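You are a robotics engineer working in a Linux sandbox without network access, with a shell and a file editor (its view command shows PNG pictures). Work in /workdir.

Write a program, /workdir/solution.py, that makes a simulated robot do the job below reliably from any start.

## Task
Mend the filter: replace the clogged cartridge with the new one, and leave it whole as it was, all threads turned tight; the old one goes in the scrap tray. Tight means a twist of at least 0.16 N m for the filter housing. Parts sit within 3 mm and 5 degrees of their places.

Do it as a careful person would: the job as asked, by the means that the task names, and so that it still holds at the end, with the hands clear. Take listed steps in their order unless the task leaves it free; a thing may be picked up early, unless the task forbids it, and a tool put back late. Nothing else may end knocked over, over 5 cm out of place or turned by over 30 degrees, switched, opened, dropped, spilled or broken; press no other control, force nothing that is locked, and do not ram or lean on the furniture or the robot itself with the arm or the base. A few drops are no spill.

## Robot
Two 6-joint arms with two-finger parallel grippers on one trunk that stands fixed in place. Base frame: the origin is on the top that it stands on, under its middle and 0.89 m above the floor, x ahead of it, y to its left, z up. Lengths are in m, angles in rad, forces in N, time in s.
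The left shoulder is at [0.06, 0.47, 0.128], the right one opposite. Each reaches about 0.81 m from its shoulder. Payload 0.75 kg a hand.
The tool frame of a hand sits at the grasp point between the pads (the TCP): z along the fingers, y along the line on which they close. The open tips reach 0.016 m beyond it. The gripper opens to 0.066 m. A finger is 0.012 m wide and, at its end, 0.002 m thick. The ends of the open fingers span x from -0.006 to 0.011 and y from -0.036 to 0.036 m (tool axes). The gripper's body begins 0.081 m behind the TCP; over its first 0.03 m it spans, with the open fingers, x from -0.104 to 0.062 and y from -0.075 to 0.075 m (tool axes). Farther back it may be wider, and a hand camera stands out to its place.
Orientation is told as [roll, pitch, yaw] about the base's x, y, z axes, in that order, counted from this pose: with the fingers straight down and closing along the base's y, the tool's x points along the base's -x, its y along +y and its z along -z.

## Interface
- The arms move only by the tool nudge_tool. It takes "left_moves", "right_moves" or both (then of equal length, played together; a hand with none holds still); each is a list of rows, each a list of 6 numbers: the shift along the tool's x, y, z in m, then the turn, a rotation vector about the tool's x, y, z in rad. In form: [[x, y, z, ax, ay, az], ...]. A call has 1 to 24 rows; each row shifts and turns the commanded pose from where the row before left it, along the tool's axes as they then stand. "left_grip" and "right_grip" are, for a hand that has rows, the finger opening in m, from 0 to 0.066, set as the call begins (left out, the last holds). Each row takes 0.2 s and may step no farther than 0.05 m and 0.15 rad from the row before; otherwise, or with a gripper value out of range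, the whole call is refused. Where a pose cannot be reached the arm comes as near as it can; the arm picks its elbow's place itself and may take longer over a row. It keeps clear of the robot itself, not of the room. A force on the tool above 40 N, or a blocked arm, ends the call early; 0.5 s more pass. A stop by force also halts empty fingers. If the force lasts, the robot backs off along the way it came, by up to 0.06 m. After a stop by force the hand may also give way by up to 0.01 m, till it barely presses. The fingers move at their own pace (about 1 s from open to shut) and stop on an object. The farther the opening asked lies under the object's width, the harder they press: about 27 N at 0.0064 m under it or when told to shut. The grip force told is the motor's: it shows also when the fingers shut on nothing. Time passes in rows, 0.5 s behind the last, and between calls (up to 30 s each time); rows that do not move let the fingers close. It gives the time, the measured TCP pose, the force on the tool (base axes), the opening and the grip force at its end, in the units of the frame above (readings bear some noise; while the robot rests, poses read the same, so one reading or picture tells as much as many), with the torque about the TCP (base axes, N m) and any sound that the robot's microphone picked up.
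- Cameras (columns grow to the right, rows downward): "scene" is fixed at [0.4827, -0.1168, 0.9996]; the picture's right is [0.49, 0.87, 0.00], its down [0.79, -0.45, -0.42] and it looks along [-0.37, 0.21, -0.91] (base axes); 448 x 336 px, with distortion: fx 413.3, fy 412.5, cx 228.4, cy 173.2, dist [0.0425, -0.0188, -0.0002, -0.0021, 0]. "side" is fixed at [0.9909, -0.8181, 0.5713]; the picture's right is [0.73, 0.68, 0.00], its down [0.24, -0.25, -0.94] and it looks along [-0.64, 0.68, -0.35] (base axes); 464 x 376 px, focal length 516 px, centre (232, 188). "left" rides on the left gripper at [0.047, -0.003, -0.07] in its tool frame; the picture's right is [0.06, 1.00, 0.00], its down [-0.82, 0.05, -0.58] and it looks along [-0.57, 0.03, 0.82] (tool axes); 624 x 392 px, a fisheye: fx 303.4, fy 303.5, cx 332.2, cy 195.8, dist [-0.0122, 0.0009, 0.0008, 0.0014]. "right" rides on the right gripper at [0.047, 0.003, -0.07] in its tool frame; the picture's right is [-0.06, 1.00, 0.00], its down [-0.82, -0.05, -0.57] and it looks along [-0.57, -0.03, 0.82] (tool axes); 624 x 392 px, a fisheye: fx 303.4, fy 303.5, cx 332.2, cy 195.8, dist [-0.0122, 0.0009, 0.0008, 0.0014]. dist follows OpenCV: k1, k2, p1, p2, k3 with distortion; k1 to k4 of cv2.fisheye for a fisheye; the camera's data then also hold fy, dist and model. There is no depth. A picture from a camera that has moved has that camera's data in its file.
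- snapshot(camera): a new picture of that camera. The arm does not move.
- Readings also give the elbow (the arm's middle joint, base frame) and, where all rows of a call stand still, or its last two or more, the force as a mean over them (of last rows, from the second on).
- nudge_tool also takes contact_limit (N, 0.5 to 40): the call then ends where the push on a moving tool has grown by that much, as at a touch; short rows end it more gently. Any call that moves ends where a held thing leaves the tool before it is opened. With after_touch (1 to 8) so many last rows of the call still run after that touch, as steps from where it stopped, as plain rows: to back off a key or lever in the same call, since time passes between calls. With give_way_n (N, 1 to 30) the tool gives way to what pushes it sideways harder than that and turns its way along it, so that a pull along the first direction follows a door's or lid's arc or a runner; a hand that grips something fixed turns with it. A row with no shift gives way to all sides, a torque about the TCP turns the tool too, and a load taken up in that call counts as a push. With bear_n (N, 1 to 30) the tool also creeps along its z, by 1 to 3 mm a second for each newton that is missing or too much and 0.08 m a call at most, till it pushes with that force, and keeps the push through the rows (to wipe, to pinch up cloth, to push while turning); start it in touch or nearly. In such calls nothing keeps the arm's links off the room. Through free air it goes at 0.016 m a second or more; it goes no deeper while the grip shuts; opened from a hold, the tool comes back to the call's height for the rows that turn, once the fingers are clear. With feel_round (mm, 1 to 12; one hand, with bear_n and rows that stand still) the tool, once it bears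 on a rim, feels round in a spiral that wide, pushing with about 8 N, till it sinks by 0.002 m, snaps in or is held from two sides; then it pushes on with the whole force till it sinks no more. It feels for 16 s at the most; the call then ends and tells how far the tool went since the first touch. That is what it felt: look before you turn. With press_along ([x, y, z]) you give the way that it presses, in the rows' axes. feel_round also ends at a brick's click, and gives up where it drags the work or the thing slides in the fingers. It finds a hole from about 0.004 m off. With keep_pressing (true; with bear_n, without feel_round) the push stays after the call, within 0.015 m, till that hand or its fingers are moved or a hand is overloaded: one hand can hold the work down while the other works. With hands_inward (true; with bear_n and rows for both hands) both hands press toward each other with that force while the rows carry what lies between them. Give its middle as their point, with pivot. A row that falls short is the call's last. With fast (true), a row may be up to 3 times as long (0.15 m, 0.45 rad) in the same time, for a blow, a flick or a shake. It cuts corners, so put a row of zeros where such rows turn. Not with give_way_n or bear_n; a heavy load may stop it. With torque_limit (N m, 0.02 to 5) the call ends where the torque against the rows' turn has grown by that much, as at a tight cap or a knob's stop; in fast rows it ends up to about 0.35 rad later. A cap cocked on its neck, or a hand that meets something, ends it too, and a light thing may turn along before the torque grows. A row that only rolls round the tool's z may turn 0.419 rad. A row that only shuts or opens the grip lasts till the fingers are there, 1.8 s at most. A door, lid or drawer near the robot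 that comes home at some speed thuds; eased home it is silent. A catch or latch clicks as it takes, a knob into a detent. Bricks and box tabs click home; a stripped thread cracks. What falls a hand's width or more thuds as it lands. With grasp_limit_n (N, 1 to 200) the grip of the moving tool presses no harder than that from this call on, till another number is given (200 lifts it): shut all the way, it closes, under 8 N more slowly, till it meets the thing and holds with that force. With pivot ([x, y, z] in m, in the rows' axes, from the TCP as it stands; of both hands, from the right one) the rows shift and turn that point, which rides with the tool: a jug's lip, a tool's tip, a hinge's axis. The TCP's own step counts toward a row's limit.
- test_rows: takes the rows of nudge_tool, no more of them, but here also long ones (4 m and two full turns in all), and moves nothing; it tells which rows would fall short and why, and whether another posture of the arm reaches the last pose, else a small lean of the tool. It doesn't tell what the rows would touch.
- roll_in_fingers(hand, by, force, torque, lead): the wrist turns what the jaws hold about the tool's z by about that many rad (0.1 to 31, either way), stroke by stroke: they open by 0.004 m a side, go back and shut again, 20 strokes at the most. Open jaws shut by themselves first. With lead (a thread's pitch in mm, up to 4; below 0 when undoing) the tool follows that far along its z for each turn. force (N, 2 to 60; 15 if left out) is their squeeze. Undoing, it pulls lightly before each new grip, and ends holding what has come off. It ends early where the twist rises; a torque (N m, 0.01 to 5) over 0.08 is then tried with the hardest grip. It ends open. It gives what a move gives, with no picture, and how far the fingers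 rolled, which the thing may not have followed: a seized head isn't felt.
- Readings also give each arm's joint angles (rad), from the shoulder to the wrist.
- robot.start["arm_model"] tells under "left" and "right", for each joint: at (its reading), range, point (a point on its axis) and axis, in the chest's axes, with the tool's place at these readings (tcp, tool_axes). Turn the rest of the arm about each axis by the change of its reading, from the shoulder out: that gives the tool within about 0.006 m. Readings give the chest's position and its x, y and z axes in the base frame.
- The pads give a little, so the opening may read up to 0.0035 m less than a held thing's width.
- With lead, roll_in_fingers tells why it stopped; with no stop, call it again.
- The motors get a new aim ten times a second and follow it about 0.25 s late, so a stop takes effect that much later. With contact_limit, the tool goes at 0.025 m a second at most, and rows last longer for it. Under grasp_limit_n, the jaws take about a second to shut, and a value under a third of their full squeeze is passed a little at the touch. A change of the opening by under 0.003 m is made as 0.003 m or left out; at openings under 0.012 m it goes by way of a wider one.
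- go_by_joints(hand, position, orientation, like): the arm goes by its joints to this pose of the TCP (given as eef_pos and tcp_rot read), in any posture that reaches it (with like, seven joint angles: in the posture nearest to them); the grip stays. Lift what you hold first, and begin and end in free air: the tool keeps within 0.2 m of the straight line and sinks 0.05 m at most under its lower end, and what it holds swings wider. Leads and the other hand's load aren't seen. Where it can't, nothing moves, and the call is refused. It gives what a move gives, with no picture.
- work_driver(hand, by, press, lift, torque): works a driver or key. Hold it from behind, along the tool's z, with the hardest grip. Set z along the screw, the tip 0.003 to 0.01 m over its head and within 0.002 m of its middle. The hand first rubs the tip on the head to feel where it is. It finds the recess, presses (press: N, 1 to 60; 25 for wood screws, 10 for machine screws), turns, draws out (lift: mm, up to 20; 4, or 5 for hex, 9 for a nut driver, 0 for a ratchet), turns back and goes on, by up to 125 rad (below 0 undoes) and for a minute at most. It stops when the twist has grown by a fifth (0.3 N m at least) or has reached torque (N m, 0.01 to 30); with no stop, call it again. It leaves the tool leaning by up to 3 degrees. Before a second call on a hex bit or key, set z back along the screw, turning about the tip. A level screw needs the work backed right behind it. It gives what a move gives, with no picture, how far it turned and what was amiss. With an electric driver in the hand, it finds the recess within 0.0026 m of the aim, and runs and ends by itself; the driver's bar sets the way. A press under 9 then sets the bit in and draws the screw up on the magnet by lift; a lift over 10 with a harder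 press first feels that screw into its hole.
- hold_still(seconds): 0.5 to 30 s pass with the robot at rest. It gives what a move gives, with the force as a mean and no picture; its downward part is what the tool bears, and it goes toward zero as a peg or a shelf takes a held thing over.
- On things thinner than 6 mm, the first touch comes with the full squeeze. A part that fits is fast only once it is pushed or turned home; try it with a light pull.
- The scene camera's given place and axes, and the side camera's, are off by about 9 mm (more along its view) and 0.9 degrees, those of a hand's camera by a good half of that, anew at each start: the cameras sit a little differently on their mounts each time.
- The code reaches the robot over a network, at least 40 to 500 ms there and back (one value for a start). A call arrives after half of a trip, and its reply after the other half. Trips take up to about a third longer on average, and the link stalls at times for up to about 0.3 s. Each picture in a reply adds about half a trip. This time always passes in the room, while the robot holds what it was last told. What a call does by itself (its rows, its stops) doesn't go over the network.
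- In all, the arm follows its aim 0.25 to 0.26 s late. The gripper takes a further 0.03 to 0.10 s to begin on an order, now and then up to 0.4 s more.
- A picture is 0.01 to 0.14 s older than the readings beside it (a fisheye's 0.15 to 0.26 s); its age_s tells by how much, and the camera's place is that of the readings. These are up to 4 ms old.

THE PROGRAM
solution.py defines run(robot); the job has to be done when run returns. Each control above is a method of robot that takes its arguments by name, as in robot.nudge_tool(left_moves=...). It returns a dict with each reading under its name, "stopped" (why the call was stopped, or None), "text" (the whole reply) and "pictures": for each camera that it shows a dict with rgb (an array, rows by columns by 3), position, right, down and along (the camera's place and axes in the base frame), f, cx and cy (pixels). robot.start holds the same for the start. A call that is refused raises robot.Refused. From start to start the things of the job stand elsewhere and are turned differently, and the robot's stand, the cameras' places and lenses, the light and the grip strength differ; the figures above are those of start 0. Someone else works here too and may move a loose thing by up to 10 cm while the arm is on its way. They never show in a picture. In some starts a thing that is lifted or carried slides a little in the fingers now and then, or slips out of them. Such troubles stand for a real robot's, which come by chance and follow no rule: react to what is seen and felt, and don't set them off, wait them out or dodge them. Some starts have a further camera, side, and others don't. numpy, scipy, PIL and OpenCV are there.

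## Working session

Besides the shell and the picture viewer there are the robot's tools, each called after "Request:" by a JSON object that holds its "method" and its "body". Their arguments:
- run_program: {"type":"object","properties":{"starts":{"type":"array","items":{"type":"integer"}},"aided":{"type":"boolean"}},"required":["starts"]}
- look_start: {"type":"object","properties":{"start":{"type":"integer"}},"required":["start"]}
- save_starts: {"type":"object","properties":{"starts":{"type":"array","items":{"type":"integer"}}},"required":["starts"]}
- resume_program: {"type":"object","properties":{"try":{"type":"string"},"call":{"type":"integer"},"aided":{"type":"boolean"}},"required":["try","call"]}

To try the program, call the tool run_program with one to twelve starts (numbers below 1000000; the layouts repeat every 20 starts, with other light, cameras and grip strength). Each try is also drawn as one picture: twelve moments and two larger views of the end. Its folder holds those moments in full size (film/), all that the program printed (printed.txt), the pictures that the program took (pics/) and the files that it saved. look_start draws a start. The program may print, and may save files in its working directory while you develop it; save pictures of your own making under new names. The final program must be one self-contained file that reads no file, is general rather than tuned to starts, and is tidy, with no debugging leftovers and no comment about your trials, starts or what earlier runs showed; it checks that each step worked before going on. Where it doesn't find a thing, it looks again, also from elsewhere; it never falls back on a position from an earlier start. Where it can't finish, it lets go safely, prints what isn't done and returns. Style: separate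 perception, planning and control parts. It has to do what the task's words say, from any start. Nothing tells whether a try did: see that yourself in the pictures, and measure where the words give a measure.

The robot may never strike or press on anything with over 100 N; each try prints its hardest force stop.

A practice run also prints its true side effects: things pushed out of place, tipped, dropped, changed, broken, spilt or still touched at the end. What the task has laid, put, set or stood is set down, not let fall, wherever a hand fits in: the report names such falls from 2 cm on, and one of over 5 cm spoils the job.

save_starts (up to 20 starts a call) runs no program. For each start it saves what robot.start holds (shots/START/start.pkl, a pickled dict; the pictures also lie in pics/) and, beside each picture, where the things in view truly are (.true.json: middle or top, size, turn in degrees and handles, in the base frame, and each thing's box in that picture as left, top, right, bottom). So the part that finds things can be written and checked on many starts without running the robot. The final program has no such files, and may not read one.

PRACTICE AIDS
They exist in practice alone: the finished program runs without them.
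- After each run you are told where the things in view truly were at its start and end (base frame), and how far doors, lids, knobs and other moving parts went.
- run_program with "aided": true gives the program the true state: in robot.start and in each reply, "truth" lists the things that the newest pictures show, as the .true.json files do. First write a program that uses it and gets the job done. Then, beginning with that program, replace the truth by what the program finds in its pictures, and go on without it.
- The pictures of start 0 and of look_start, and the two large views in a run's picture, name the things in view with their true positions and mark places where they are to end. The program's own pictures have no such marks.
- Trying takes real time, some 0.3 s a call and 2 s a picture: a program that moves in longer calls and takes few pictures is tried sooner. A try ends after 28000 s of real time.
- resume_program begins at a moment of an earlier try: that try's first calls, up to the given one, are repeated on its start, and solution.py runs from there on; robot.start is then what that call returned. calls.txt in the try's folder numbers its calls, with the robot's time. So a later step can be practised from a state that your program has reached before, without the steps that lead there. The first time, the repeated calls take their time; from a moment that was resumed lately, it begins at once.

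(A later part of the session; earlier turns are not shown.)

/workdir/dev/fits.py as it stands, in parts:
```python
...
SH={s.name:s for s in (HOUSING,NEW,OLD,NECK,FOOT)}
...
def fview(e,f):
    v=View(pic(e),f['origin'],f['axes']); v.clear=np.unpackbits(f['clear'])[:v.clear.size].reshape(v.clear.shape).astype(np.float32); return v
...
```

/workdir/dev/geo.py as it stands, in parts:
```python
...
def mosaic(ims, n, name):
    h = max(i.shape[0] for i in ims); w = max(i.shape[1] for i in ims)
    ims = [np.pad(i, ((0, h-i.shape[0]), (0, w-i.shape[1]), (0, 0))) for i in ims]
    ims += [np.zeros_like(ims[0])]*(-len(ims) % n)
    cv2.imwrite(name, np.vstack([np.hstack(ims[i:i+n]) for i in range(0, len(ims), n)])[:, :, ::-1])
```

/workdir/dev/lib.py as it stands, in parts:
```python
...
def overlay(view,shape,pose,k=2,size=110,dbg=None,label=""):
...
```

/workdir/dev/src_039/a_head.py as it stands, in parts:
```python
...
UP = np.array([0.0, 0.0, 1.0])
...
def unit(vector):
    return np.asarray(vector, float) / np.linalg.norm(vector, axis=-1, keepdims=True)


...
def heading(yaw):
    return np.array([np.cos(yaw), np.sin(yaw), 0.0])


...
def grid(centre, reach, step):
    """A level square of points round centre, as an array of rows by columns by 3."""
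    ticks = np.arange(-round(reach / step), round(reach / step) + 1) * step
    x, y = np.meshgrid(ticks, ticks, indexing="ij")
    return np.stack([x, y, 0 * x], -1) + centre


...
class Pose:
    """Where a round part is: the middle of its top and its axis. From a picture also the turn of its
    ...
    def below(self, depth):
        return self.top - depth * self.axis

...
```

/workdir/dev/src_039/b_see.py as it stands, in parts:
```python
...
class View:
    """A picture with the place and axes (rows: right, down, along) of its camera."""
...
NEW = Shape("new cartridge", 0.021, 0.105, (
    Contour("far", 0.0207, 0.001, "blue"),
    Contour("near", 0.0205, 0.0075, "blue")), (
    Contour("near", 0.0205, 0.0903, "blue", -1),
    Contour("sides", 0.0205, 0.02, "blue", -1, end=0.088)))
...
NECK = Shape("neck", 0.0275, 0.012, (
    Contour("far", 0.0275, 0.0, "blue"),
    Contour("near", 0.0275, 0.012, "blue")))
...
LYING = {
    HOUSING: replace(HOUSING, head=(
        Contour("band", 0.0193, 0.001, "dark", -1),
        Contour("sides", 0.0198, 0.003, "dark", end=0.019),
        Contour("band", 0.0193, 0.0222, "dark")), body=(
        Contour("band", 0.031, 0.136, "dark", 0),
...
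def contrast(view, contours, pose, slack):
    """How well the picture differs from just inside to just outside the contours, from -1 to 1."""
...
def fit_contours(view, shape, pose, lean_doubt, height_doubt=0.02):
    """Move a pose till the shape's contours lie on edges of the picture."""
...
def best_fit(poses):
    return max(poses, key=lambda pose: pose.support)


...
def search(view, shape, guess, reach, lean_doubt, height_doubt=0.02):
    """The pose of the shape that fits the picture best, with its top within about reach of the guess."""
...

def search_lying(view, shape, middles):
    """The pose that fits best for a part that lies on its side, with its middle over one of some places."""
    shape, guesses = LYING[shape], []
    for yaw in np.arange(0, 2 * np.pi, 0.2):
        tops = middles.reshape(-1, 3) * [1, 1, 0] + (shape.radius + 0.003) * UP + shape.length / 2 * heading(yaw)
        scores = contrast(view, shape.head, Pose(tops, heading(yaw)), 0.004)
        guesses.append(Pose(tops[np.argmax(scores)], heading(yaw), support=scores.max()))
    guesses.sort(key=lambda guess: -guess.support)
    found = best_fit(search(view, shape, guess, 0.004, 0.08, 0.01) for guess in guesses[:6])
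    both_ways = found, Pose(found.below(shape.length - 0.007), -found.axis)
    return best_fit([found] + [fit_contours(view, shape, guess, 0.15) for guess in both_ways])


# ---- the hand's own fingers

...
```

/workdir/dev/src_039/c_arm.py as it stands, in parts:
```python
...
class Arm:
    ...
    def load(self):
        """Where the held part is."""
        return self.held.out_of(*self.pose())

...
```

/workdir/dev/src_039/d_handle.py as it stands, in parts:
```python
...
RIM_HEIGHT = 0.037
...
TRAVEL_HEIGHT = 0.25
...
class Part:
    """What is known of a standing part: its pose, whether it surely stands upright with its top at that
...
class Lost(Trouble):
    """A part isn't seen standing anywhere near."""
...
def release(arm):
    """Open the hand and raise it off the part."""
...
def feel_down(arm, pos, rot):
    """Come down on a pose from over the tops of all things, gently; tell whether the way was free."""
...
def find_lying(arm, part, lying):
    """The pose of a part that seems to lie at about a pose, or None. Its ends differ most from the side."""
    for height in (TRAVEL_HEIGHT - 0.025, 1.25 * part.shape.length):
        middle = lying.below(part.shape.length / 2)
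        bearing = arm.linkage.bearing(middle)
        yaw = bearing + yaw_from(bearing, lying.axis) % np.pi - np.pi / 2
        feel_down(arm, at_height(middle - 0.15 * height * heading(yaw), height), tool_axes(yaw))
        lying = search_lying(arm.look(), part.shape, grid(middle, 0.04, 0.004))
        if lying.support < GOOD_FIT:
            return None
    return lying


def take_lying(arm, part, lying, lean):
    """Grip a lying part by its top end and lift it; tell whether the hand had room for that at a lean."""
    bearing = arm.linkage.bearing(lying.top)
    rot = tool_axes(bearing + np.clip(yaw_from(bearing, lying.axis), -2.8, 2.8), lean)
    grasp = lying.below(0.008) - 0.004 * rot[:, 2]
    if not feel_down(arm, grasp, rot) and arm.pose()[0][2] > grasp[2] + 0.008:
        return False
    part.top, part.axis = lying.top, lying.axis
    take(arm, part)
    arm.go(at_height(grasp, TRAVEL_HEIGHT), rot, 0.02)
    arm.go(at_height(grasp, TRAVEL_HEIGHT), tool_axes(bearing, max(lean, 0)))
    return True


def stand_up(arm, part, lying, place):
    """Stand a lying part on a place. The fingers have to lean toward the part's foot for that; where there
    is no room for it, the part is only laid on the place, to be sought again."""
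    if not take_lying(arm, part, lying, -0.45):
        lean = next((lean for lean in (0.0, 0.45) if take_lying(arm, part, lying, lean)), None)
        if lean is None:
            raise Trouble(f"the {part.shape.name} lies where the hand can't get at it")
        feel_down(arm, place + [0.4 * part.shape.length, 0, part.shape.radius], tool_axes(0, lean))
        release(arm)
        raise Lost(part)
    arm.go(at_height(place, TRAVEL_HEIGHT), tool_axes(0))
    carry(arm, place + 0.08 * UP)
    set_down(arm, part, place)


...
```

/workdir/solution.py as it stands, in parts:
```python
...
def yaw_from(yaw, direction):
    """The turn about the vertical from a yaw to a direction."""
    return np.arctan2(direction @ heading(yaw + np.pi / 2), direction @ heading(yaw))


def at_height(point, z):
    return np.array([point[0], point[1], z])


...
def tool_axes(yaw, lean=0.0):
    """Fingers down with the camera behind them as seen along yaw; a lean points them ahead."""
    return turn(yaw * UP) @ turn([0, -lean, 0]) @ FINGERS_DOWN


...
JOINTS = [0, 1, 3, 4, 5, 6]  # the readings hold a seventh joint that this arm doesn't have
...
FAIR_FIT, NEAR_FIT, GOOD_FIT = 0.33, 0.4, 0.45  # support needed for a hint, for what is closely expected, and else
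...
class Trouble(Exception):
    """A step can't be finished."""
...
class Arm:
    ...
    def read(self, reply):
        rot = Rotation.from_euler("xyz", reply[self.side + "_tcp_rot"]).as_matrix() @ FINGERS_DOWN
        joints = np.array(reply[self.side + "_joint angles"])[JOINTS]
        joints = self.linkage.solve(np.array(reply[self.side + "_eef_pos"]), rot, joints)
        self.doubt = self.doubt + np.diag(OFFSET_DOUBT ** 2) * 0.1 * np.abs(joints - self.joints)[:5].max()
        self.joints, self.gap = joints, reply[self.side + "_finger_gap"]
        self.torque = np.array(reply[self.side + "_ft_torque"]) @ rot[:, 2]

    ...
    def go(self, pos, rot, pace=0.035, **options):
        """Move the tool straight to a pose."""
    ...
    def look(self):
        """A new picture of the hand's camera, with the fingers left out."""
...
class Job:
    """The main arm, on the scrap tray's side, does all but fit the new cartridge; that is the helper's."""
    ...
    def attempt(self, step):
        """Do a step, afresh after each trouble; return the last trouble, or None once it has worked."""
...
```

View /workdir/v/m.png

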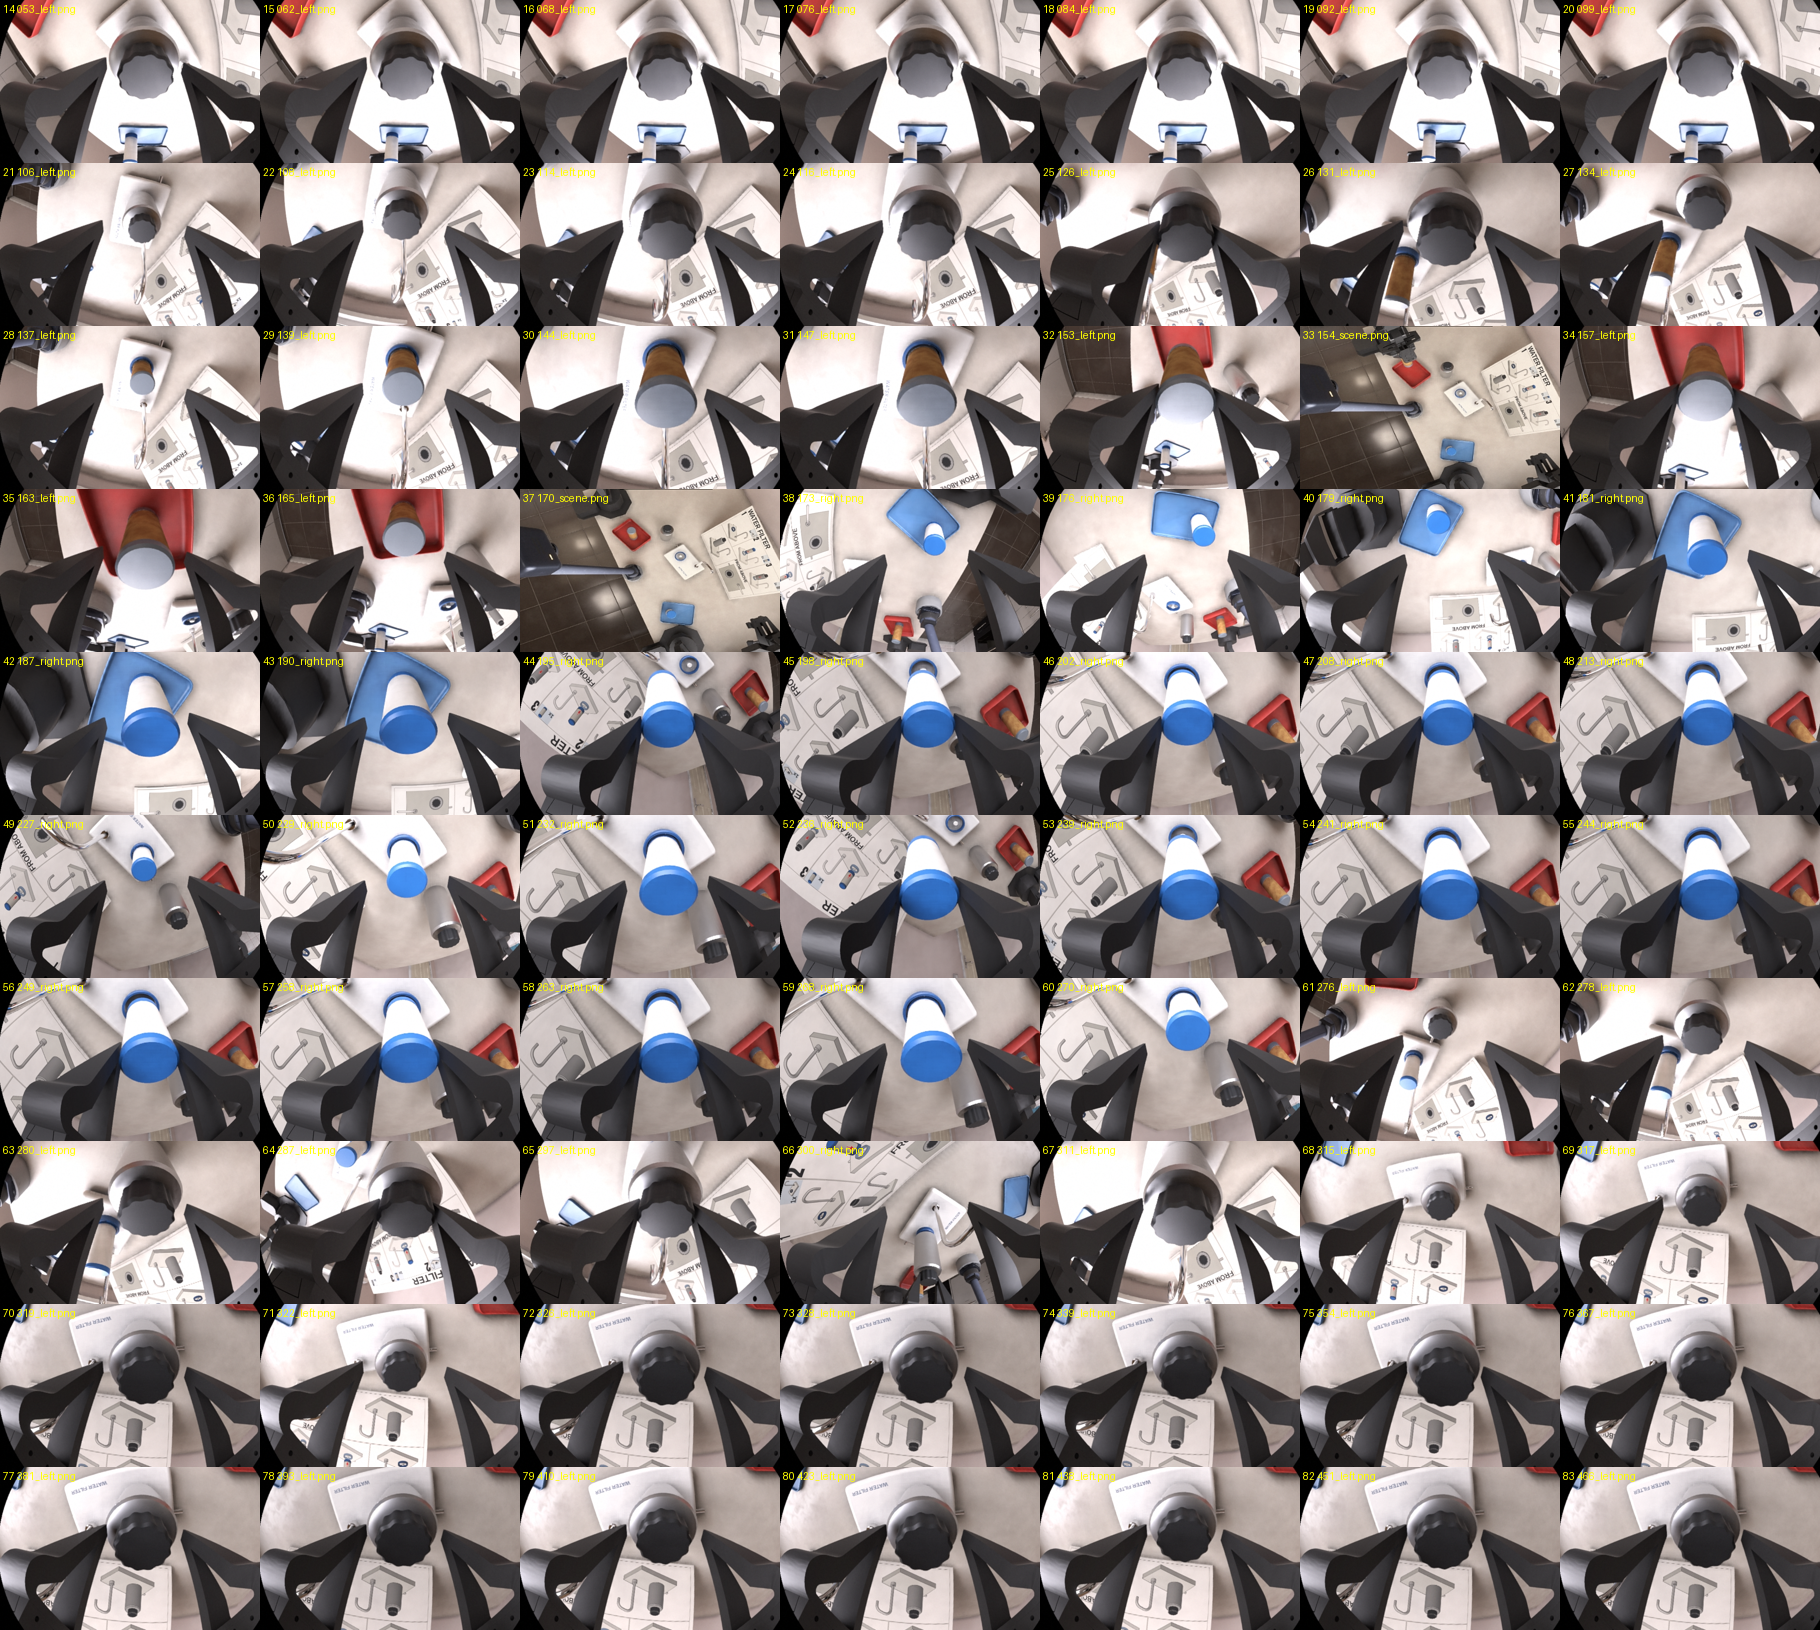

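```bash
cd /workdir; cat > dev/t_slant.py <<'E'
import sys; sys.path.insert(0,'/workdir/dev')
from fits import *
import json
from PIL import Image
def jview(f):
    j=json.load(open(f[:-4]+'.json')); j['rgb']=np.array(Image.open(f).convert('RGB')); return View(j)
def search_lying2(view, shape, middles):
    shape, guesses = LYING[shape], []
    for yaw in np.arange(0, 2 * np.pi, 0.2):
      for slant in (0.0, 0.6, -0.6):
        axis = unit(heading(yaw) + slant * UP)
        height = shape.radius + 0.003 + shape.length / 2 * abs(axis[2])
        tops = middles.reshape(-1, 3) * [1, 1, 0] + height * UP + shape.length / 2 * axis
        scores = contrast(view, shape.head, Pose(tops, axis), 0.004)
        guesses.append(Pose(tops[np.argmax(scores)], axis, support=scores.max()))
    guesses.sort(key=lambda guess: -guess.support)
    found = best_fit(search(view, shape, guess, 0.004, 0.12, 0.01) for guess in guesses[:8])
    both_ways = found, Pose(found.below(shape.length - 0.007), -found.axis)
    return best_fit([found] + [fit_contours(view, shape, guess, 0.15) for guess in both_ways])
if __name__=='__main__':
  ims=[]
  for n in ('227_scene','233_right','243_right','264_right','290_right','301_right','377_right','382_right'):
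    v=jview(f'/workdir/runs/039_start217/pics/{n}.png'); m=grid([0.15,-0.34,0],0.04,0.004)
    t=time.time(); a=search_lying(v,NEW,m); t1=time.time(); b=search_lying2(v,NEW,m)
    print(n,'%.2f'%a.support,a.top,a.axis,'| %.2f'%b.support,b.top,b.axis,'%.1f %.1f'%(t1-t,time.time()-t1))
    ims.append(overlay(v,LYING[NEW],b,2,100,label=n))
  mosaic(ims,4,'/workdir/v/m.png')
E
python dev/t_slant.py
```

```text
227_scene 0.45 [ 0.1402 -0.2963  0.026 ] [-0.0419  0.9951 -0.0895] | 0.49 [ 0.1319 -0.3765  0.0755] [-0.1446 -0.7073  0.692 ] 12.4 26.0
233_right 0.21 [ 0.1566 -0.3008  0.0219] [ 0.697   0.7153 -0.05  ] | 0.51 [ 0.1278 -0.3696  0.1015] [-0.1352 -0.6205  0.7725] 11.9 22.7
243_right 0.22 [ 0.1597 -0.3006  0.024 ] [ 0.6644  0.7473 -0.0147] | 0.49 [ 0.1283 -0.3699  0.1018] [-0.1418 -0.6094  0.78  ] 11.9 23.0
264_right 0.36 [ 0.1381 -0.2908  0.0411] [-0.0844  0.9949 -0.0561] | 0.52 [ 0.129  -0.3691  0.1031] [-0.1495 -0.6145  0.7746] 12.4 25.8
290_right 0.20 [ 0.1556 -0.2986  0.0322] [ 0.6635  0.7468 -0.0442] | 0.53 [ 0.1286 -0.3704  0.0993] [-0.1451 -0.6482  0.7475] 12.6 25.0
301_right 0.23 [ 0.1105 -0.3523  0.0301] [-0.3132 -0.9491 -0.033 ] | 0.58 [ 0.1286 -0.3725  0.0989] [-0.1307 -0.679   0.7224] 12.6 25.0
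377_right 0.68 [ 0.132  -0.3652  0.04  ] [-0.2063 -0.9726  0.1073] | 0.68 [ 0.1319 -0.3651  0.0404] [-0.2074 -0.9716  0.1135] 8.6 20.9
382_right 0.62 [ 0.1315 -0.3646  0.0391] [-0.2097 -0.9711  0.1141] | 0.64 [ 0.1301 -0.364   0.0432] [-0.2263 -0.959   0.1707] 12.2 25.3
```

View /workdir/v/m.png

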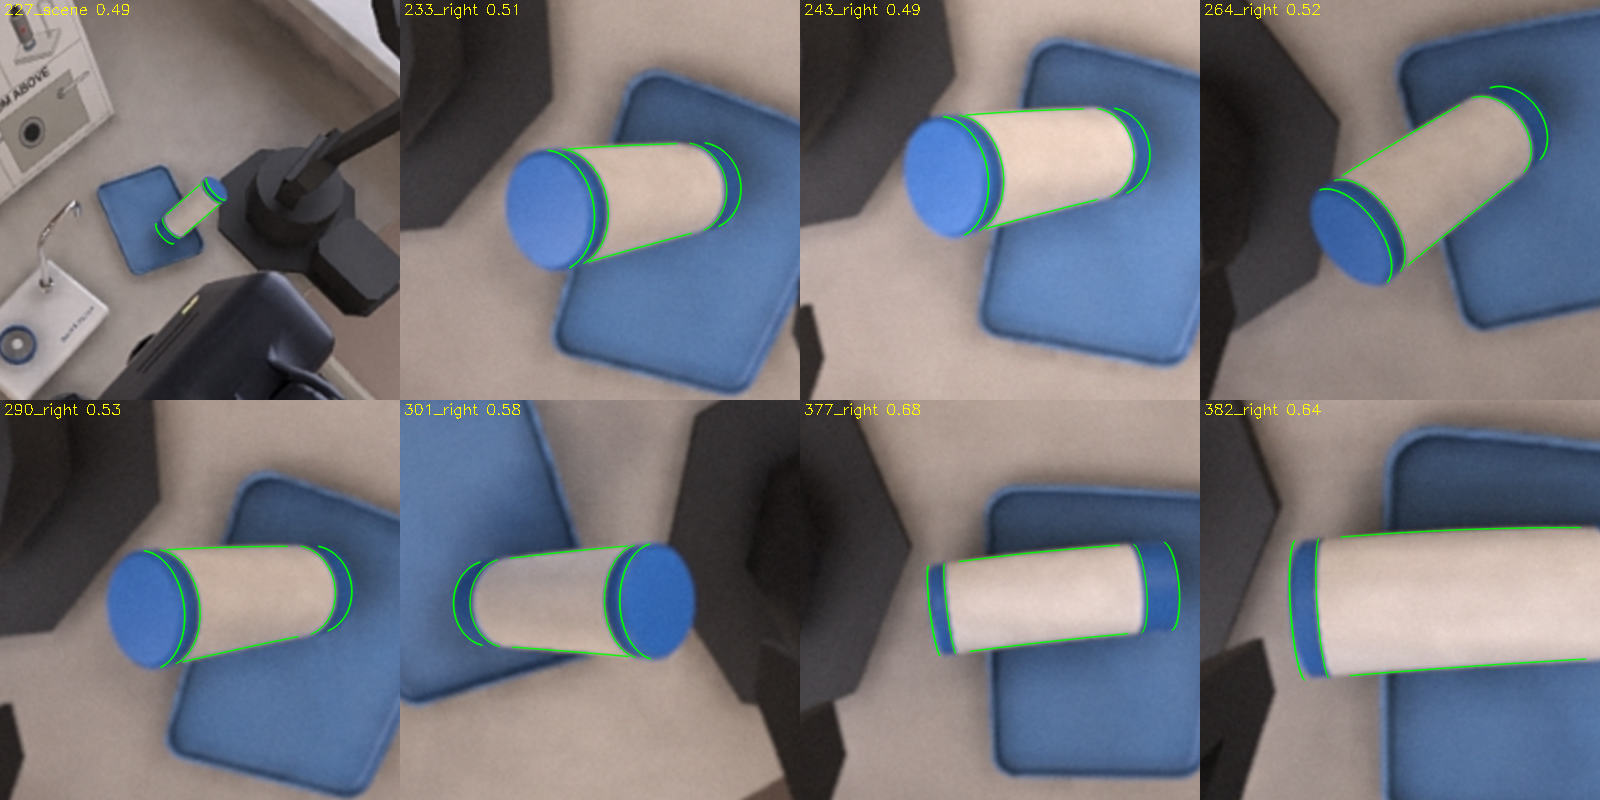

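```bash
cd /workdir; cat dev/exp_topple2.py; ls shots | head -30; grep -n snapshot runs/039_start217/calls.txt | sed -n 36,48p
```

```text
# ---- practice only: tip the housing and the old cartridge over during the job
_rng = np.random.default_rng(5)
def _tip(arm, where, length):
    yaw = _rng.uniform(-np.pi, np.pi); note("===== tipping over", arm.shape.name)
    arm.go(at_height(where, 0.25), tool_axes(0, 0.1))
    arm.go(at_height(where, length + 0.06), tool_axes(0, 0.1))
    arm.go(at_height(where, length + 0.005), turn(0.6 * heading(yaw)) @ tool_axes(0, 0.1), free=False)
    arm.send([STILL], OPEN); arm.gap = 0.02
    raise Slipped("tipped over for practice")
_set_down0, _todo = set_down, [HOUSING, OLD]
def set_down(arm, part, place):
    global _rng
    if part.shape in _todo:
        _todo.remove(part.shape); _rng = np.random.default_rng(int(abs(place[0] * 1e6)))
        _tip(arm, place + ([0.1, 0, 0] if part.shape is OLD and _rng.random() < 0.3 else 0), part.shape.length)
    return _set_down0(arm, part, place)
_fit_new0 = Job.fit_new
def _end(s): raise SystemError("enough")
Job.fit_new = _end
0
1
10
11
12
13
14
15
16
17
18
19
2
3
4
5
6
7
8
9
149:149 249.3 s snapshot
151:151 252.0 s snapshot
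155:155 261.1 s snapshot
158:158 270.1 s snapshot
161:161 278.9 s snapshot
163:163 281.7 s snapshot
165:165 284.1 s snapshot
167:167 286.1 s snapshot
177:177 301.2 s snapshot
179:179 304.7 s snapshot
181:181 308.7 s snapshot
183:183 313.0 s snapshot
185:185 317.0 s snapshot
```

Request:
{"method": "save_starts", "body": {"starts": [217]}}

```text
shots/217: start.pkl, pics/000_scene.true.json, pics/000_right.true.json, pics/000_left.true.json, pics/000_side.true.json
```

```bash
cd /workdir; python - <<'E'
p='src/b_see.py'; s=open(p).read()
old=s[s.index("def search_lying"):s.index("    both_ways = found")]
new='''def search_lying(view, shape, middles):
    """The pose that fits best for a part that lies flat or leans on something, with its middle over one of
    some places."""
    shape, guesses = LYING[shape], []
    for axis in unit([heading(yaw) + slant * UP for yaw in np.arange(0, 2 * np.pi, 0.2) for slant in (0, 0.6, -0.6)]):
        height = shape.radius + 0.003 + shape.length / 2 * abs(axis[2])
        tops = middles.reshape(-1, 3) * [1, 1, 0] + height * UP + shape.length / 2 * axis
        scores = contrast(view, shape.head, Pose(tops, axis), 0.004)
        guesses.append(Pose(tops[np.argmax(scores)], axis, support=scores.max()))
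    guesses.sort(key=lambda guess: -guess.support)
    flat, slanted = ([guess for guess in guesses if (guess.axis[2] == 0) == level] for level in (True, False))
    found = best_fit(search(view, shape, guess, 0.004, 0.08, 0.01) for guess in flat[:6] + slanted[:3])
'''
open(p,'w').write(s.replace(old,new))
p='src/d_handle.py'; s=open(p).read()
old=s[s.index("    for height in (TRAVEL_HEIGHT - 0.025, 1.25"):s.index("def take_lying")]
new='''    for close in (False, True):
        middle = lying.below(part.shape.length / 2)
        height = middle[2] + part.shape.length if close else TRAVEL_HEIGHT - 0.025
        bearing = arm.linkage.bearing(middle)
        yaw = bearing + yaw_from(bearing, lying.axis) % np.pi - np.pi / 2
        feel_down(arm, at_height(middle - 0.15 * height * heading(yaw), height), tool_axes(yaw))
        lying = search_lying(arm.look(), part.shape, grid(middle, 0.04, 0.004))
        if lying.support < GOOD_FIT or abs(lying.axis[2]) > 0.9:
            return None
    return lying


'''
s=s.replace(old,new)
old=s[s.index("    if not take_lying(arm, part, lying, -0.45):"):s.index("    arm.go(at_height(place, TRAVEL_HEIGHT), tool_axes(0))")]
new='''    leans = (-0.45, 0.0, 0.45) if lying.axis[2] < 0.4 else (0.0, 0.45, -0.45)
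    lean = next((lean for lean in leans if take_lying(arm, part, lying, lean)), None)
    if lean is None:
        raise Trouble(f"the {part.shape.name} lies where the hand can't get at it")
    if arm.held.axis[2] > -0.25:
        feel_down(arm, place + [0.4 * part.shape.length, 0, part.shape.radius], tool_axes(0, lean))
        release(arm)
        raise Lost(part)
'''
s=s.replace(old,new)
open(p,'w').write(s)
E
cat > dev/exp_217.py <<'E'

# ---- practice only: go on from the moment after the slip
def _run0(robot):
    now = robot.start
    robot.start = pickle.load(open("/workdir/shots/217/start.pkl", "rb"))
    job = Job(robot)
    for arm in job.arms:
        arm.joints = np.array(now[arm.side + "_joint angles"])[JOINTS]; arm.read(now); arm.aim = arm.joints
    job.main, job.helper = job.arms
    job.spares_tray, job.scrap_tray = np.array([0.18, -0.299, 0]), np.array([0.156, 0.191, 0])
    job.neck = Part(NECK, [0.142, -0.018, RIM_HEIGHT])
    job.parts[NEW] = Part(NEW, [0.144, -0.287, 0.12]); job.parts[NEW].sure = False
    job.helper.look()
    print(job.attempt(job.fit_new))
E
./build.sh dev dev/exp_217.py; sed -n '/^def stand_up/,/^def let_go/p' solution.py
```

```text
1500 solution.py
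def stand_up(arm, part, lying, place):
    """Stand a lying part on a place. The fingers have to lean toward the part's foot for that; where there
    is no room for it, the part is only laid on the place, to be sought again."""
    leans = (-0.45, 0.0, 0.45) if lying.axis[2] < 0.4 else (0.0, 0.45, -0.45)
    lean = next((lean for lean in leans if take_lying(arm, part, lying, lean)), None)
    if lean is None:
        raise Trouble(f"the {part.shape.name} lies where the hand can't get at it")
    if arm.held.axis[2] > -0.25:
        feel_down(arm, place + [0.4 * part.shape.length, 0, part.shape.radius], tool_axes(0, lean))
        release(arm)
        raise Lost(part)
    arm.go(at_height(place, TRAVEL_HEIGHT), tool_axes(0))
    carry(arm, place + 0.08 * UP)
    set_down(arm, part, place)


def let_go(arm, part):
```

Request:
{"method": "resume_program", "body": {"try": "039_start217", "call": 176, "aided": true}}

```text
start 217: the program ran to its end; ended at 691 s after 122 calls; force stops 0; side effects: none; picture: runs/041_start217/film.png
truly, at the start (base frame, m): water filter base middle [0.149, -0.063, 0.098], turned -80.0 degrees; new cartridge middle [0.144, -0.287, 0.057], turned -109.0 degrees; filter housing middle [0.142, -0.018, 0.093], turned -80.0 degrees; scrap top [0.156, 0.191, 0.004], turned -77.0 degrees; water filter leaflet middle [0.445, -0.166, 0.133], turned -87.0 degrees; blue saucer tray middle [0.18, -0.299, 0.006], turned -109.0 degrees; scrap tray middle [0.156, 0.191, 0.015], turned -77.0 degrees
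truly, at the end (base frame, m): water filter base middle [0.149, -0.063, 0.098], turned -80.0 degrees; new cartridge middle [0.142, -0.018, 0.078], turned 90.0 degrees; filter housing middle [0.315, 0.128, 0.068], turned 68.0 degrees; clogged cartridge middle [0.15, 0.195, 0.057], turned -72.0 degrees; scrap top [0.156, 0.191, 0.004], turned -77.0 degrees; blue saucer tray middle [0.181, -0.298, 0.006], turned -109.0 degrees; water filter leaflet middle [0.445, -0.166, 0.133], turned -87.0 degrees; scrap tray middle [0.156, 0.191, 0.015], turned -77.0 degrees
trouble at call 11 the new cartridge can't be found
trouble at call 46 the new cartridge can't be found
None
calls 122 pics 25 t 691.3
```

```bash
cd /workdir; grep -vE "offs|spot/|fit new cartridge r0.(04|14)" runs/041_start217/trace.txt | cut -c1-260 | head -90
```

```text
   seat right 1.00 [0.1, 0.5, 3.5]
===== fit_new call 1
!!!!! TROUBLE the new cartridge can't be found
#12 t325 l attempt/free_hands/grip n1 0.066  p [296.2, 425.3, 327.4] gap 66.0 Fz -0.1 Tz 0.01  
#13 t326 l attempt/free_hands/go n4   p [296.2, 425.3, 327.4] gap 66.0 Fz 0.0 Tz 0.04  
#14 t327 r attempt/free_hands/grip n1 0.066  p [182.6, -288.6, 249.1] gap 66.0 Fz 1.3 Tz 0.09  
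#15 t328 r attempt/free_hands/go n5   p [183.2, -288.9, 251.2] gap 66.0 Fz -3.9 Tz 0.11  
#16 t330 l rest/travel/go n5   p [300.4, 419.0, 329.8] gap 66.0 Fz -2.8 Tz -0.06  
#17 t333 r rest/travel/go n13   p [303.4, -421.6, 326.1] gap 66.0 Fz -6.6 Tz 0.08  
   pic6 lying new cartridge sup 0.45 flipped 0.44 top [140.1, -296.4, 25.9] axis [-0.04  1.   -0.09] ([0.136, -0.334, 0.057], 40, 'err', [6.4, -14.6, -26.5])
#19 t357 r find_lying/feel_down/go n8   p [302.2, -422.5, 251.0] gap 66.0 Fz 3.5 Tz -0.01  
#20 t361 r find_lying/feel_down/go n13   p [107.6, -349.8, 253.2] gap 66.0 Fz 3.4 Tz -0.12  
#21 t362 r find_lying/feel_down/go n5   p [108.6, -350.2, 229.7] gap 66.0 Fz 4.3 Tz 0.17  
#22 t364 r find_lying/feel_down/go n5  {'contact_limit': 16} p [108.6, -350.0, 223.7] gap 66.0 Fz 3.7 Tz 0.13  
   pic7 lying new cartridge sup 0.50 flipped 0.46 top [127.7, -369.0, 99.6] axis [-0.14 -0.61  0.78] ([0.136, -0.334, 0.057], 40, 'err', [-0.8, -3.1, 1.6])
#24 t385 r find_lying/feel_down/go n6   p [109.3, -350.2, 248.8] gap 66.0 Fz -5.4 Tz 0.11  
#25 t387 r find_lying/feel_down/go n9   p [111.1, -330.7, 250.2] gap 66.0 Fz -4.2 Tz -0.09  
#26 t389 r find_lying/feel_down/go n5   p [112.4, -330.9, 231.2] gap 66.0 Fz 3.9 Tz -0.12  
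#27 t393 r find_lying/feel_down/go n15  {'contact_limit': 16} p [111.5, -332.3, 162.7] gap 66.0 Fz 2.8 Tz -0.09  
   pic8 lying new cartridge sup 0.48 flipped 0.45 top [142.1, -302.8, 20.6] axis [ 0.11  0.67 -0.73] ([0.136, -0.334, 0.057], 40, 'err', [0.4, -4.2, 2.0])
#29 t414 r take_lying/feel_down/go n8   p [110.7, -333.0, 248.0] gap 66.0 Fz -4.6 Tz -0.01  
#31 t422 r take_lying/feel_down/go n33   p [141.6, -305.7, 250.4] gap 66.0 Fz -4.4 Tz 0.06  
#32 t424 r take_lying/feel_down/go n5   p [142.0, -306.1, 229.6] gap 66.0 Fz 3.1 Tz -0.10  
#34 t435 r take_lying/feel_down/go n34  {'contact_limit': 16} p [143.0, -305.8, 30.0] gap 66.0 Fz 3.6 Tz -0.12  
#35 t436 r take_lying/take/grip n1 0  p [143.1, -305.6, 29.8] gap 39.0 Fz 3.7 Tz -0.15  
#36 t441 r stand_up/take_lying/go n21   p [141.5, -305.6, 248.5] foot [130.8, -373.4, 316.1] Fz -6.2 Tz 0.10  
#37 t445 r stand_up/take_lying/go n14   p [141.8, -308.4, 251.7] foot [101.1, -390.4, 281.9] Fz 2.6 Tz -0.04  
#38 t446 r stand_up/feel_down/go n5   p [142.6, -308.6, 249.8] foot [101.5, -390.4, 280.0] Fz 3.0 Tz -0.03  
#39 t452 r stand_up/feel_down/go n24   p [223.3, -301.0, 247.9] foot [154.4, -301.0, 315.3] Fz -5.5 Tz -0.09  
#40 t453 r stand_up/feel_down/go n5   p [221.9, -298.1, 231.4] foot [152.9, -298.0, 298.7] Fz 1.8 Tz 0.05  
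#42 t464 r stand_up/feel_down/go n35  {'contact_limit': 16} p [221.6, -297.9, 29.7] foot [152.9, -298.5, 97.3] Fz 0.9 Tz 0.03 STOP stopped in row 11 (right hand): the force on the tool changed by as much as was asked; the commanded pose now  
#43 t466 r release/open_fingers/grip n1 0.042499999999999996  p [221.9, -298.2, 29.2] gap 42.6 Fz -0.8 Tz -0.02  
#44 t467 r release/open_fingers/grip n1 0.066  p [221.6, -298.4, 29.4] gap 65.5 Fz -0.2 Tz -0.00  
   pic9 fit new cartridge r0.02 sup 0.23 top [228.7, -298.0, 28.4] d [4.4, -0.1, 8.1] ax [40.4  9.1] T [0.186, -0.294, 0.025] tilt 90 yaw -95.0 err [5.7, -12.3, 39.6]
#46 t470 r stand_up/release/go n8   p [225.2, -297.3, 68.5] gap 65.5 Fz -5.4 Tz -0.09  
!!!!! TROUBLE the new cartridge can't be found
#47 t471 l attempt/free_hands/grip n1 0.066  p [299.6, 418.9, 333.5] gap 66.0 Fz 0.4 Tz 0.03  
#48 t473 l attempt/free_hands/go n4   p [299.6, 418.9, 333.5] gap 66.0 Fz 0.0 Tz -0.02  
#49 t474 r attempt/free_hands/grip n1 0.066  p [225.7, -297.0, 69.0] gap 65.5 Fz -4.5 Tz -0.12  
#50 t477 r attempt/free_hands/go n12   p [225.2, -297.8, 250.0] gap 65.5 Fz -4.0 Tz -0.06  
#51 t478 l rest/travel/go n5   p [301.1, 420.3, 327.6] gap 66.0 Fz 2.1 Tz -0.02  
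#52 t481 r rest/travel/go n12   p [297.9, -417.8, 331.1] gap 65.5 Fz -2.8 Tz 0.06  
   pic10 lying new cartridge sup 0.47 flipped 0.44 top [132.9, -292.5, 24.3] axis [-1.    0.04  0.05] ([0.186, -0.294, 0.025], 90, 'err', [-0.7, -0.7, -3.3])
#54 t506 r find_lying/feel_down/go n8   p [298.8, -418.2, 248.7] gap 65.5 Fz 3.2 Tz 0.07  
#56 t513 r find_lying/feel_down/go n30   p [182.8, -329.7, 252.7] gap 65.5 Fz 2.4 Tz 0.13  
#57 t515 r find_lying/feel_down/go n5   p [184.8, -327.3, 229.1] gap 65.5 Fz 3.4 Tz -0.04  
#58 t516 r find_lying/feel_down/go n5  {'contact_limit': 16} p [184.8, -327.4, 224.7] gap 65.5 Fz 3.8 Tz -0.03  
   pic11 lying new cartridge sup 0.65 flipped 0.39 top [131.2, -298.7, 28.0] axis [-1.   -0.01  0.04] ([0.186, -0.294, 0.025], 90, 'err', [-2.3, -4.3, 1.1])
#60 t534 r find_lying/feel_down/go n6   p [184.7, -327.8, 249.8] gap 65.5 Fz -5.0 Tz 0.03  
#61 t536 r find_lying/feel_down/go n5   p [183.5, -316.4, 249.4] gap 65.5 Fz -2.3 Tz 0.08  
#62 t538 r find_lying/feel_down/go n5   p [184.1, -318.0, 232.0] gap 65.5 Fz 3.3 Tz 0.07  
#63 t543 r find_lying/feel_down/go n20  {'contact_limit': 16} p [183.8, -318.9, 129.8] gap 65.5 Fz 2.8 Tz -0.06  
   pic12 lying new cartridge sup 0.57 flipped 0.36 top [132.5, -297.7, 25.3] axis [-1.    0.    0.01] ([0.186, -0.294, 0.025], 90, 'err', [-1.0, -3.7, -0.5])
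#65 t565 r take_lying/feel_down/go n10   p [182.3, -319.5, 249.0] gap 65.5 Fz -4.7 Tz -0.10  
#67 t573 r take_lying/feel_down/go n31   p [137.8, -298.4, 248.6] gap 65.5 Fz 3.0 Tz 0.09  
#68 t574 r take_lying/feel_down/go n5   p [138.1, -297.3, 230.7] gap 65.5 Fz 3.5 Tz -0.07  
#70 t585 r take_lying/feel_down/go n35  {'contact_limit': 16} p [141.1, -297.1, 28.7] gap 65.5 Fz 4.1 Tz -0.04  
#71 t587 r take_lying/take/grip n1 0  p [142.1, -297.4, 28.6] gap 40.8 Fz 2.4 Tz -0.08  
#72 t592 r stand_up/take_lying/go n21   p [137.5, -296.7, 249.4] foot [233.9, -297.1, 244.4] Fz -6.4 Tz 0.11  
#74 t601 r stand_up/take_lying/go n38   p [141.0, -297.8, 249.8] foot [108.5, -375.5, 202.6] Fz 2.9 Tz -0.08  
#75 t606 r pick_up_fallen/stand_up/go n24   p [181.9, -297.8, 251.8] foot [97.1, -297.6, 205.6] Fz -5.5 Tz -0.11  
#76 t611 r stand_up/carry/go n23   p [177.0, -301.6, 180.3] foot [181.1, -302.0, 83.8] Fz 2.3 Tz -0.10  
#77 t613 r set_down/carry/go n5   p [176.1, -297.4, 180.7] foot [179.1, -297.1, 84.2] Fz -4.9 Tz 0.09  
#78 t615 r set_down/carry/go n6   p [177.7, -299.8, 140.4] foot [181.6, -300.0, 43.9] Fz 2.5 Tz -0.11  
   pic13 fit new cartridge r0.008 sup 0.45 top [185.9, -300.1, 152.4] d [5.3, -0.1, 3.1] ax [-0.8  1.5] T [0.179, -0.297, 0.091] tilt 2 yaw 8.0 err [7.7, -4.5, 8.9]
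   in fingers sup 0.15 top [160.7, -301.0, 138.5] ax [-29.6   0.7]
#80 t618 r set_down/carry/go n8   p [170.8, -297.4, 110.3] foot [179.7, -298.0, 16.8] Fz 1.8 Tz -0.12  
#81 t621 r set_down/lower/go n10   p [174.0, -294.1, 104.9] foot [187.3, -293.1, 11.9] Fz 29.4 Tz -0.49  
#82 t622 r release/open_fingers/grip n1 0.044800000000000006  p [170.5, -297.2, 93.2] gap 45.0 Fz 4.0 Tz -0.15  
#83 t624 r release/open_fingers/grip n1 0.066  p [170.4, -297.6, 92.7] gap 66.0 Fz 3.2 Tz -0.01  
   pic14 fit new cartridge r0.02 sup 0.44 top [177.3, -294.2, 117.0] d [-5.0, 0.2, 0.2] ax [1.6 1.9] T [0.172, -0.292, 0.057] tilt 0 yaw 9.0 err [3.9, -3.9, 7.5]
#85 t627 r set_down/release/go n8   p [170.9, -298.2, 133.2] gap 66.0 Fz -5.1 Tz 0.11  
   pic15 fit new cartridge r0.02 sup 0.76 top [171.9, -295.6, 110.7] d [-15.4, -2.5, 1.7] ax [-2.2  2.6] T [0.172, -0.292, 0.057] tilt 0 yaw 9.0 err [2.0, -6.0, 1.3]
===== fit_new call 86
#87 t632 r reach_for/straddle/go n21   p [149.5, -286.1, 146.7] gap 66.0 Fz -3.8 Tz 0.09  
   pic16 fit new cartridge r0.025 sup 0.96 top [175.7, -282.5, 113.6] d [9.6, 4.5, 4.6] ax [-1.5 -2.5] T [0.172, -0.292, 0.057] tilt 0 yaw 9.0 err [5.0, 11.8, 4.2]
#89 t635 r straddle/centre/go n8   p [174.5, -289.3, 109.7] gap 66.0 Fz 2.4 Tz 0.10  
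#90 t636 r straddle/centre/trim n4   p [172.9, -292.0, 109.2] gap 66.0 Fz 2.7 Tz 0.06  
#91 t638 r straddle/centre/trim n4   p [174.0, -290.5, 108.4] gap 66.0 Fz 2.1 Tz -0.04  
   pic17 fit new cartridge r0.015 sup 0.92 top [174.2, -290.5, 108.6] d [0.6, -0.2, -0.4] ax [-0.9 -0.3] T [0.172, -0.292, 0.057] tilt 0 yaw 9.0 err [3.0, 1.8, -0.8]
#93 t640 r fit_new/take/grip n1 0  p [173.4, -290.4, 108.1] gap 40.8 Fz 2.3 Tz -0.12  
#94 t643 r attempt/fit_new/go n14   p [171.7, -291.5, 325.1] foot [171.7, -292.3, 220.9] Fz -6.7 Tz 0.06  
   pic18 fit new cartridge r0.008 sup 0.62 top [221.3, -75.6, 316.8] d [0.2, 0.4, -6.4] ax [0.2 0.4] T [0.22, -0.079, 0.267] tilt 1 yaw 79.0 err [1.1, 3.1, -2.7]
   pic18 fit neck r0.04 sup 1.00 top [140.8, -13.3, 33.4] d [-1.2, 4.7, -3.6] ax [-0.6  0.9] 
#97 t652 r fit_new/carry/go n9   p [142.0, -14.0, 328.4] foot [143.8, -7.9, 218.0] Fz 5.6 Tz 0.08  
#98 t654 r fit_new/carry/go n9   p [141.0, -12.9, 211.7] foot [140.2, -14.4, 101.2] Fz 2.1 Tz -0.03  
   pic19 fit new cartridge r0.008 sup 0.63 top [139.9, -13.3, 206.7] d [-0.0, -0.2, 0.5] ax [0.6 0.8] T [0.139, -0.015, 0.157] tilt 2 yaw 91.0 err [0.4, 1.0, -2.8]
   pic19 fit neck r0.02 sup 1.00 top [141.3, -15.9, 32.6] d [-0.0, -1.6, -4.4] ax [ 0.3 -0.3] 
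#100 t657 r enter_neck/carry/go n8   p [143.5, -20.2, 158.8] foot [143.9, -20.5, 48.8] Fz -0.3 Tz -0.12  
   pic20 fit new cartridge r0.008 sup 0.74 top [142.5, -20.3, 154.1] d [-0.0, 0.0, -0.0] ax [-0.2  0.3] T [0.141, -0.02, 0.104] tilt 1 yaw 90.0 err [1.6, -0.6, -2.4]
```

```bash
cd /workdir; python - <<'E'
p='src/b_see.py'; s=open(p).read()
old=s[s.index("def search_lying"):s.index("# ---- the hand's own fingers")]
new='''def fit_fallen(view, shape, middles, slant, count):
    """The pose that fits best for a part whose axis rises at about a slant, with its middle over one of some places."""
    middles, guesses = middles * [1, 1, 0] + (shape.radius + 0.003 + shape.length / 2 * np.sin(slant)) * UP, []
    for yaw in np.arange(0, 2 * np.pi, 0.2):
        axis = np.cos(slant) * heading(yaw) + np.sin(slant) * UP
        tops = middles.reshape(-1, 3) + shape.length / 2 * axis
        scores = contrast(view, shape.head, Pose(tops, axis), 0.004)
        guesses.append(Pose(tops[np.argmax(scores)], axis, support=scores.max()))
    guesses.sort(key=lambda guess: -guess.support)
    return best_fit(search(view, shape, guess, 0.004, 0.08, 0.01) for guess in guesses[:count])


def search_lying(view, shape, middles):
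    """The pose that fits best for a part that lies on its side, either way round, or leans on something."""
    shape = LYING[shape]
    flat = fit_fallen(view, shape, middles, 0.0, 6)
    both_ways = flat, Pose(flat.below(shape.length - 0.007), -flat.axis)
    return best_fit([flat, fit_fallen(view, shape, middles, 0.7, 3)]
                    + [fit_contours(view, shape, guess, 0.15) for guess in both_ways])


'''
open(p,'w').write(s.replace(old,new))
p='src/d_handle.py'; s=open(p).read()
s=s.replace("if lying.support < GOOD_FIT or abs(lying.axis[2]) > 0.9:","if lying.support < GOOD_FIT or lying.axis[2] > 0.9:")
open(p,'w').write(s)
E
./build.sh dev dev/exp_217.py; awk 'length>120' src/*.py
cat > dev/t_lying_reg.py <<'E'
import sys; sys.path.insert(0,'/workdir/dev')
from fits import *
from multiprocessing import Pool
NAMES={"housing":"filter housing"}
def one(a):
    run,i,e,f=a; sh=SH[f['shape'][6:]]; v=fview(e,f); old=Pose(*f['pose']); t=e['truth'].get(NAMES.get(sh.name,sh.name))
    if not t: return None
    new=search_lying(v,sh,grid(old.below(sh.length/2),0.04,0.004))
    er=lambda p: np.linalg.norm(p.below(sh.length/2)-t['centre'])*1000
    return '%s %d %s %s tilt %d old %.2f e%.0f new %.2f e%.0f az %.2f dot %.2f'%(run[-12:],i,e['cam'],sh.name[:4],t['tilt'],old.support,er(old),new.support,er(new),new.axis[2],new.axis@old.axis)
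jobs=[]
for run in sorted(glob.glob('/workdir/runs/02[79]_start*')+glob.glob('/workdir/runs/038_start106')+glob.glob('/workdir/runs/041_*')):
    try: ps=pickle.load(open(run+'/pics.pkl','rb'))
    except Exception: continue
    jobs+=[(run,i,e,f) for i,e in enumerate(ps) for f in e['fits'] if f['shape'].startswith('lying') and e['cam'] in('left','right')]
print(len(jobs))
with Pool(4) as p: print('\n'.join(r for r in p.map(one,jobs[-90:]) if r))
E
nproc; OMP_NUM_THREADS=1 timeout 560 python dev/t_lying_reg.py
```

```text
1505 solution.py
2
95
```

Request:
{"method": "resume_program", "body": {"try": "039_start217", "call": 176, "aided": true}}

```text
start 217: the program ran to its end; ended at 528 s after 85 calls; force stops 0; side effects: none; picture: runs/042_start217/film.png
truly, at the start (base frame, m): water filter base middle [0.149, -0.063, 0.098], turned -80.0 degrees; new cartridge middle [0.144, -0.287, 0.057], turned -109.0 degrees; filter housing middle [0.142, -0.018, 0.093], turned -80.0 degrees; scrap top [0.156, 0.191, 0.004], turned -77.0 degrees; water filter leaflet middle [0.445, -0.166, 0.133], turned -87.0 degrees; blue saucer tray middle [0.18, -0.299, 0.006], turned -109.0 degrees; scrap tray middle [0.156, 0.191, 0.015], turned -77.0 degrees
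truly, at the end (base frame, m): water filter base middle [0.149, -0.063, 0.098], turned -80.0 degrees; new cartridge middle [0.142, -0.018, 0.078], turned 131.0 degrees; filter housing middle [0.315, 0.128, 0.068], turned 68.0 degrees; clogged cartridge middle [0.15, 0.195, 0.057], turned -72.0 degrees; scrap top [0.156, 0.191, 0.004], turned -77.0 degrees; blue saucer tray middle [0.181, -0.299, 0.006], turned -109.0 degrees; water filter leaflet middle [0.445, -0.166, 0.133], turned -87.0 degrees; scrap tray middle [0.156, 0.191, 0.015], turned -77.0 degrees
trouble at call 11 the new cartridge can't be found
None
calls 85 pics 21 t 527.6
```

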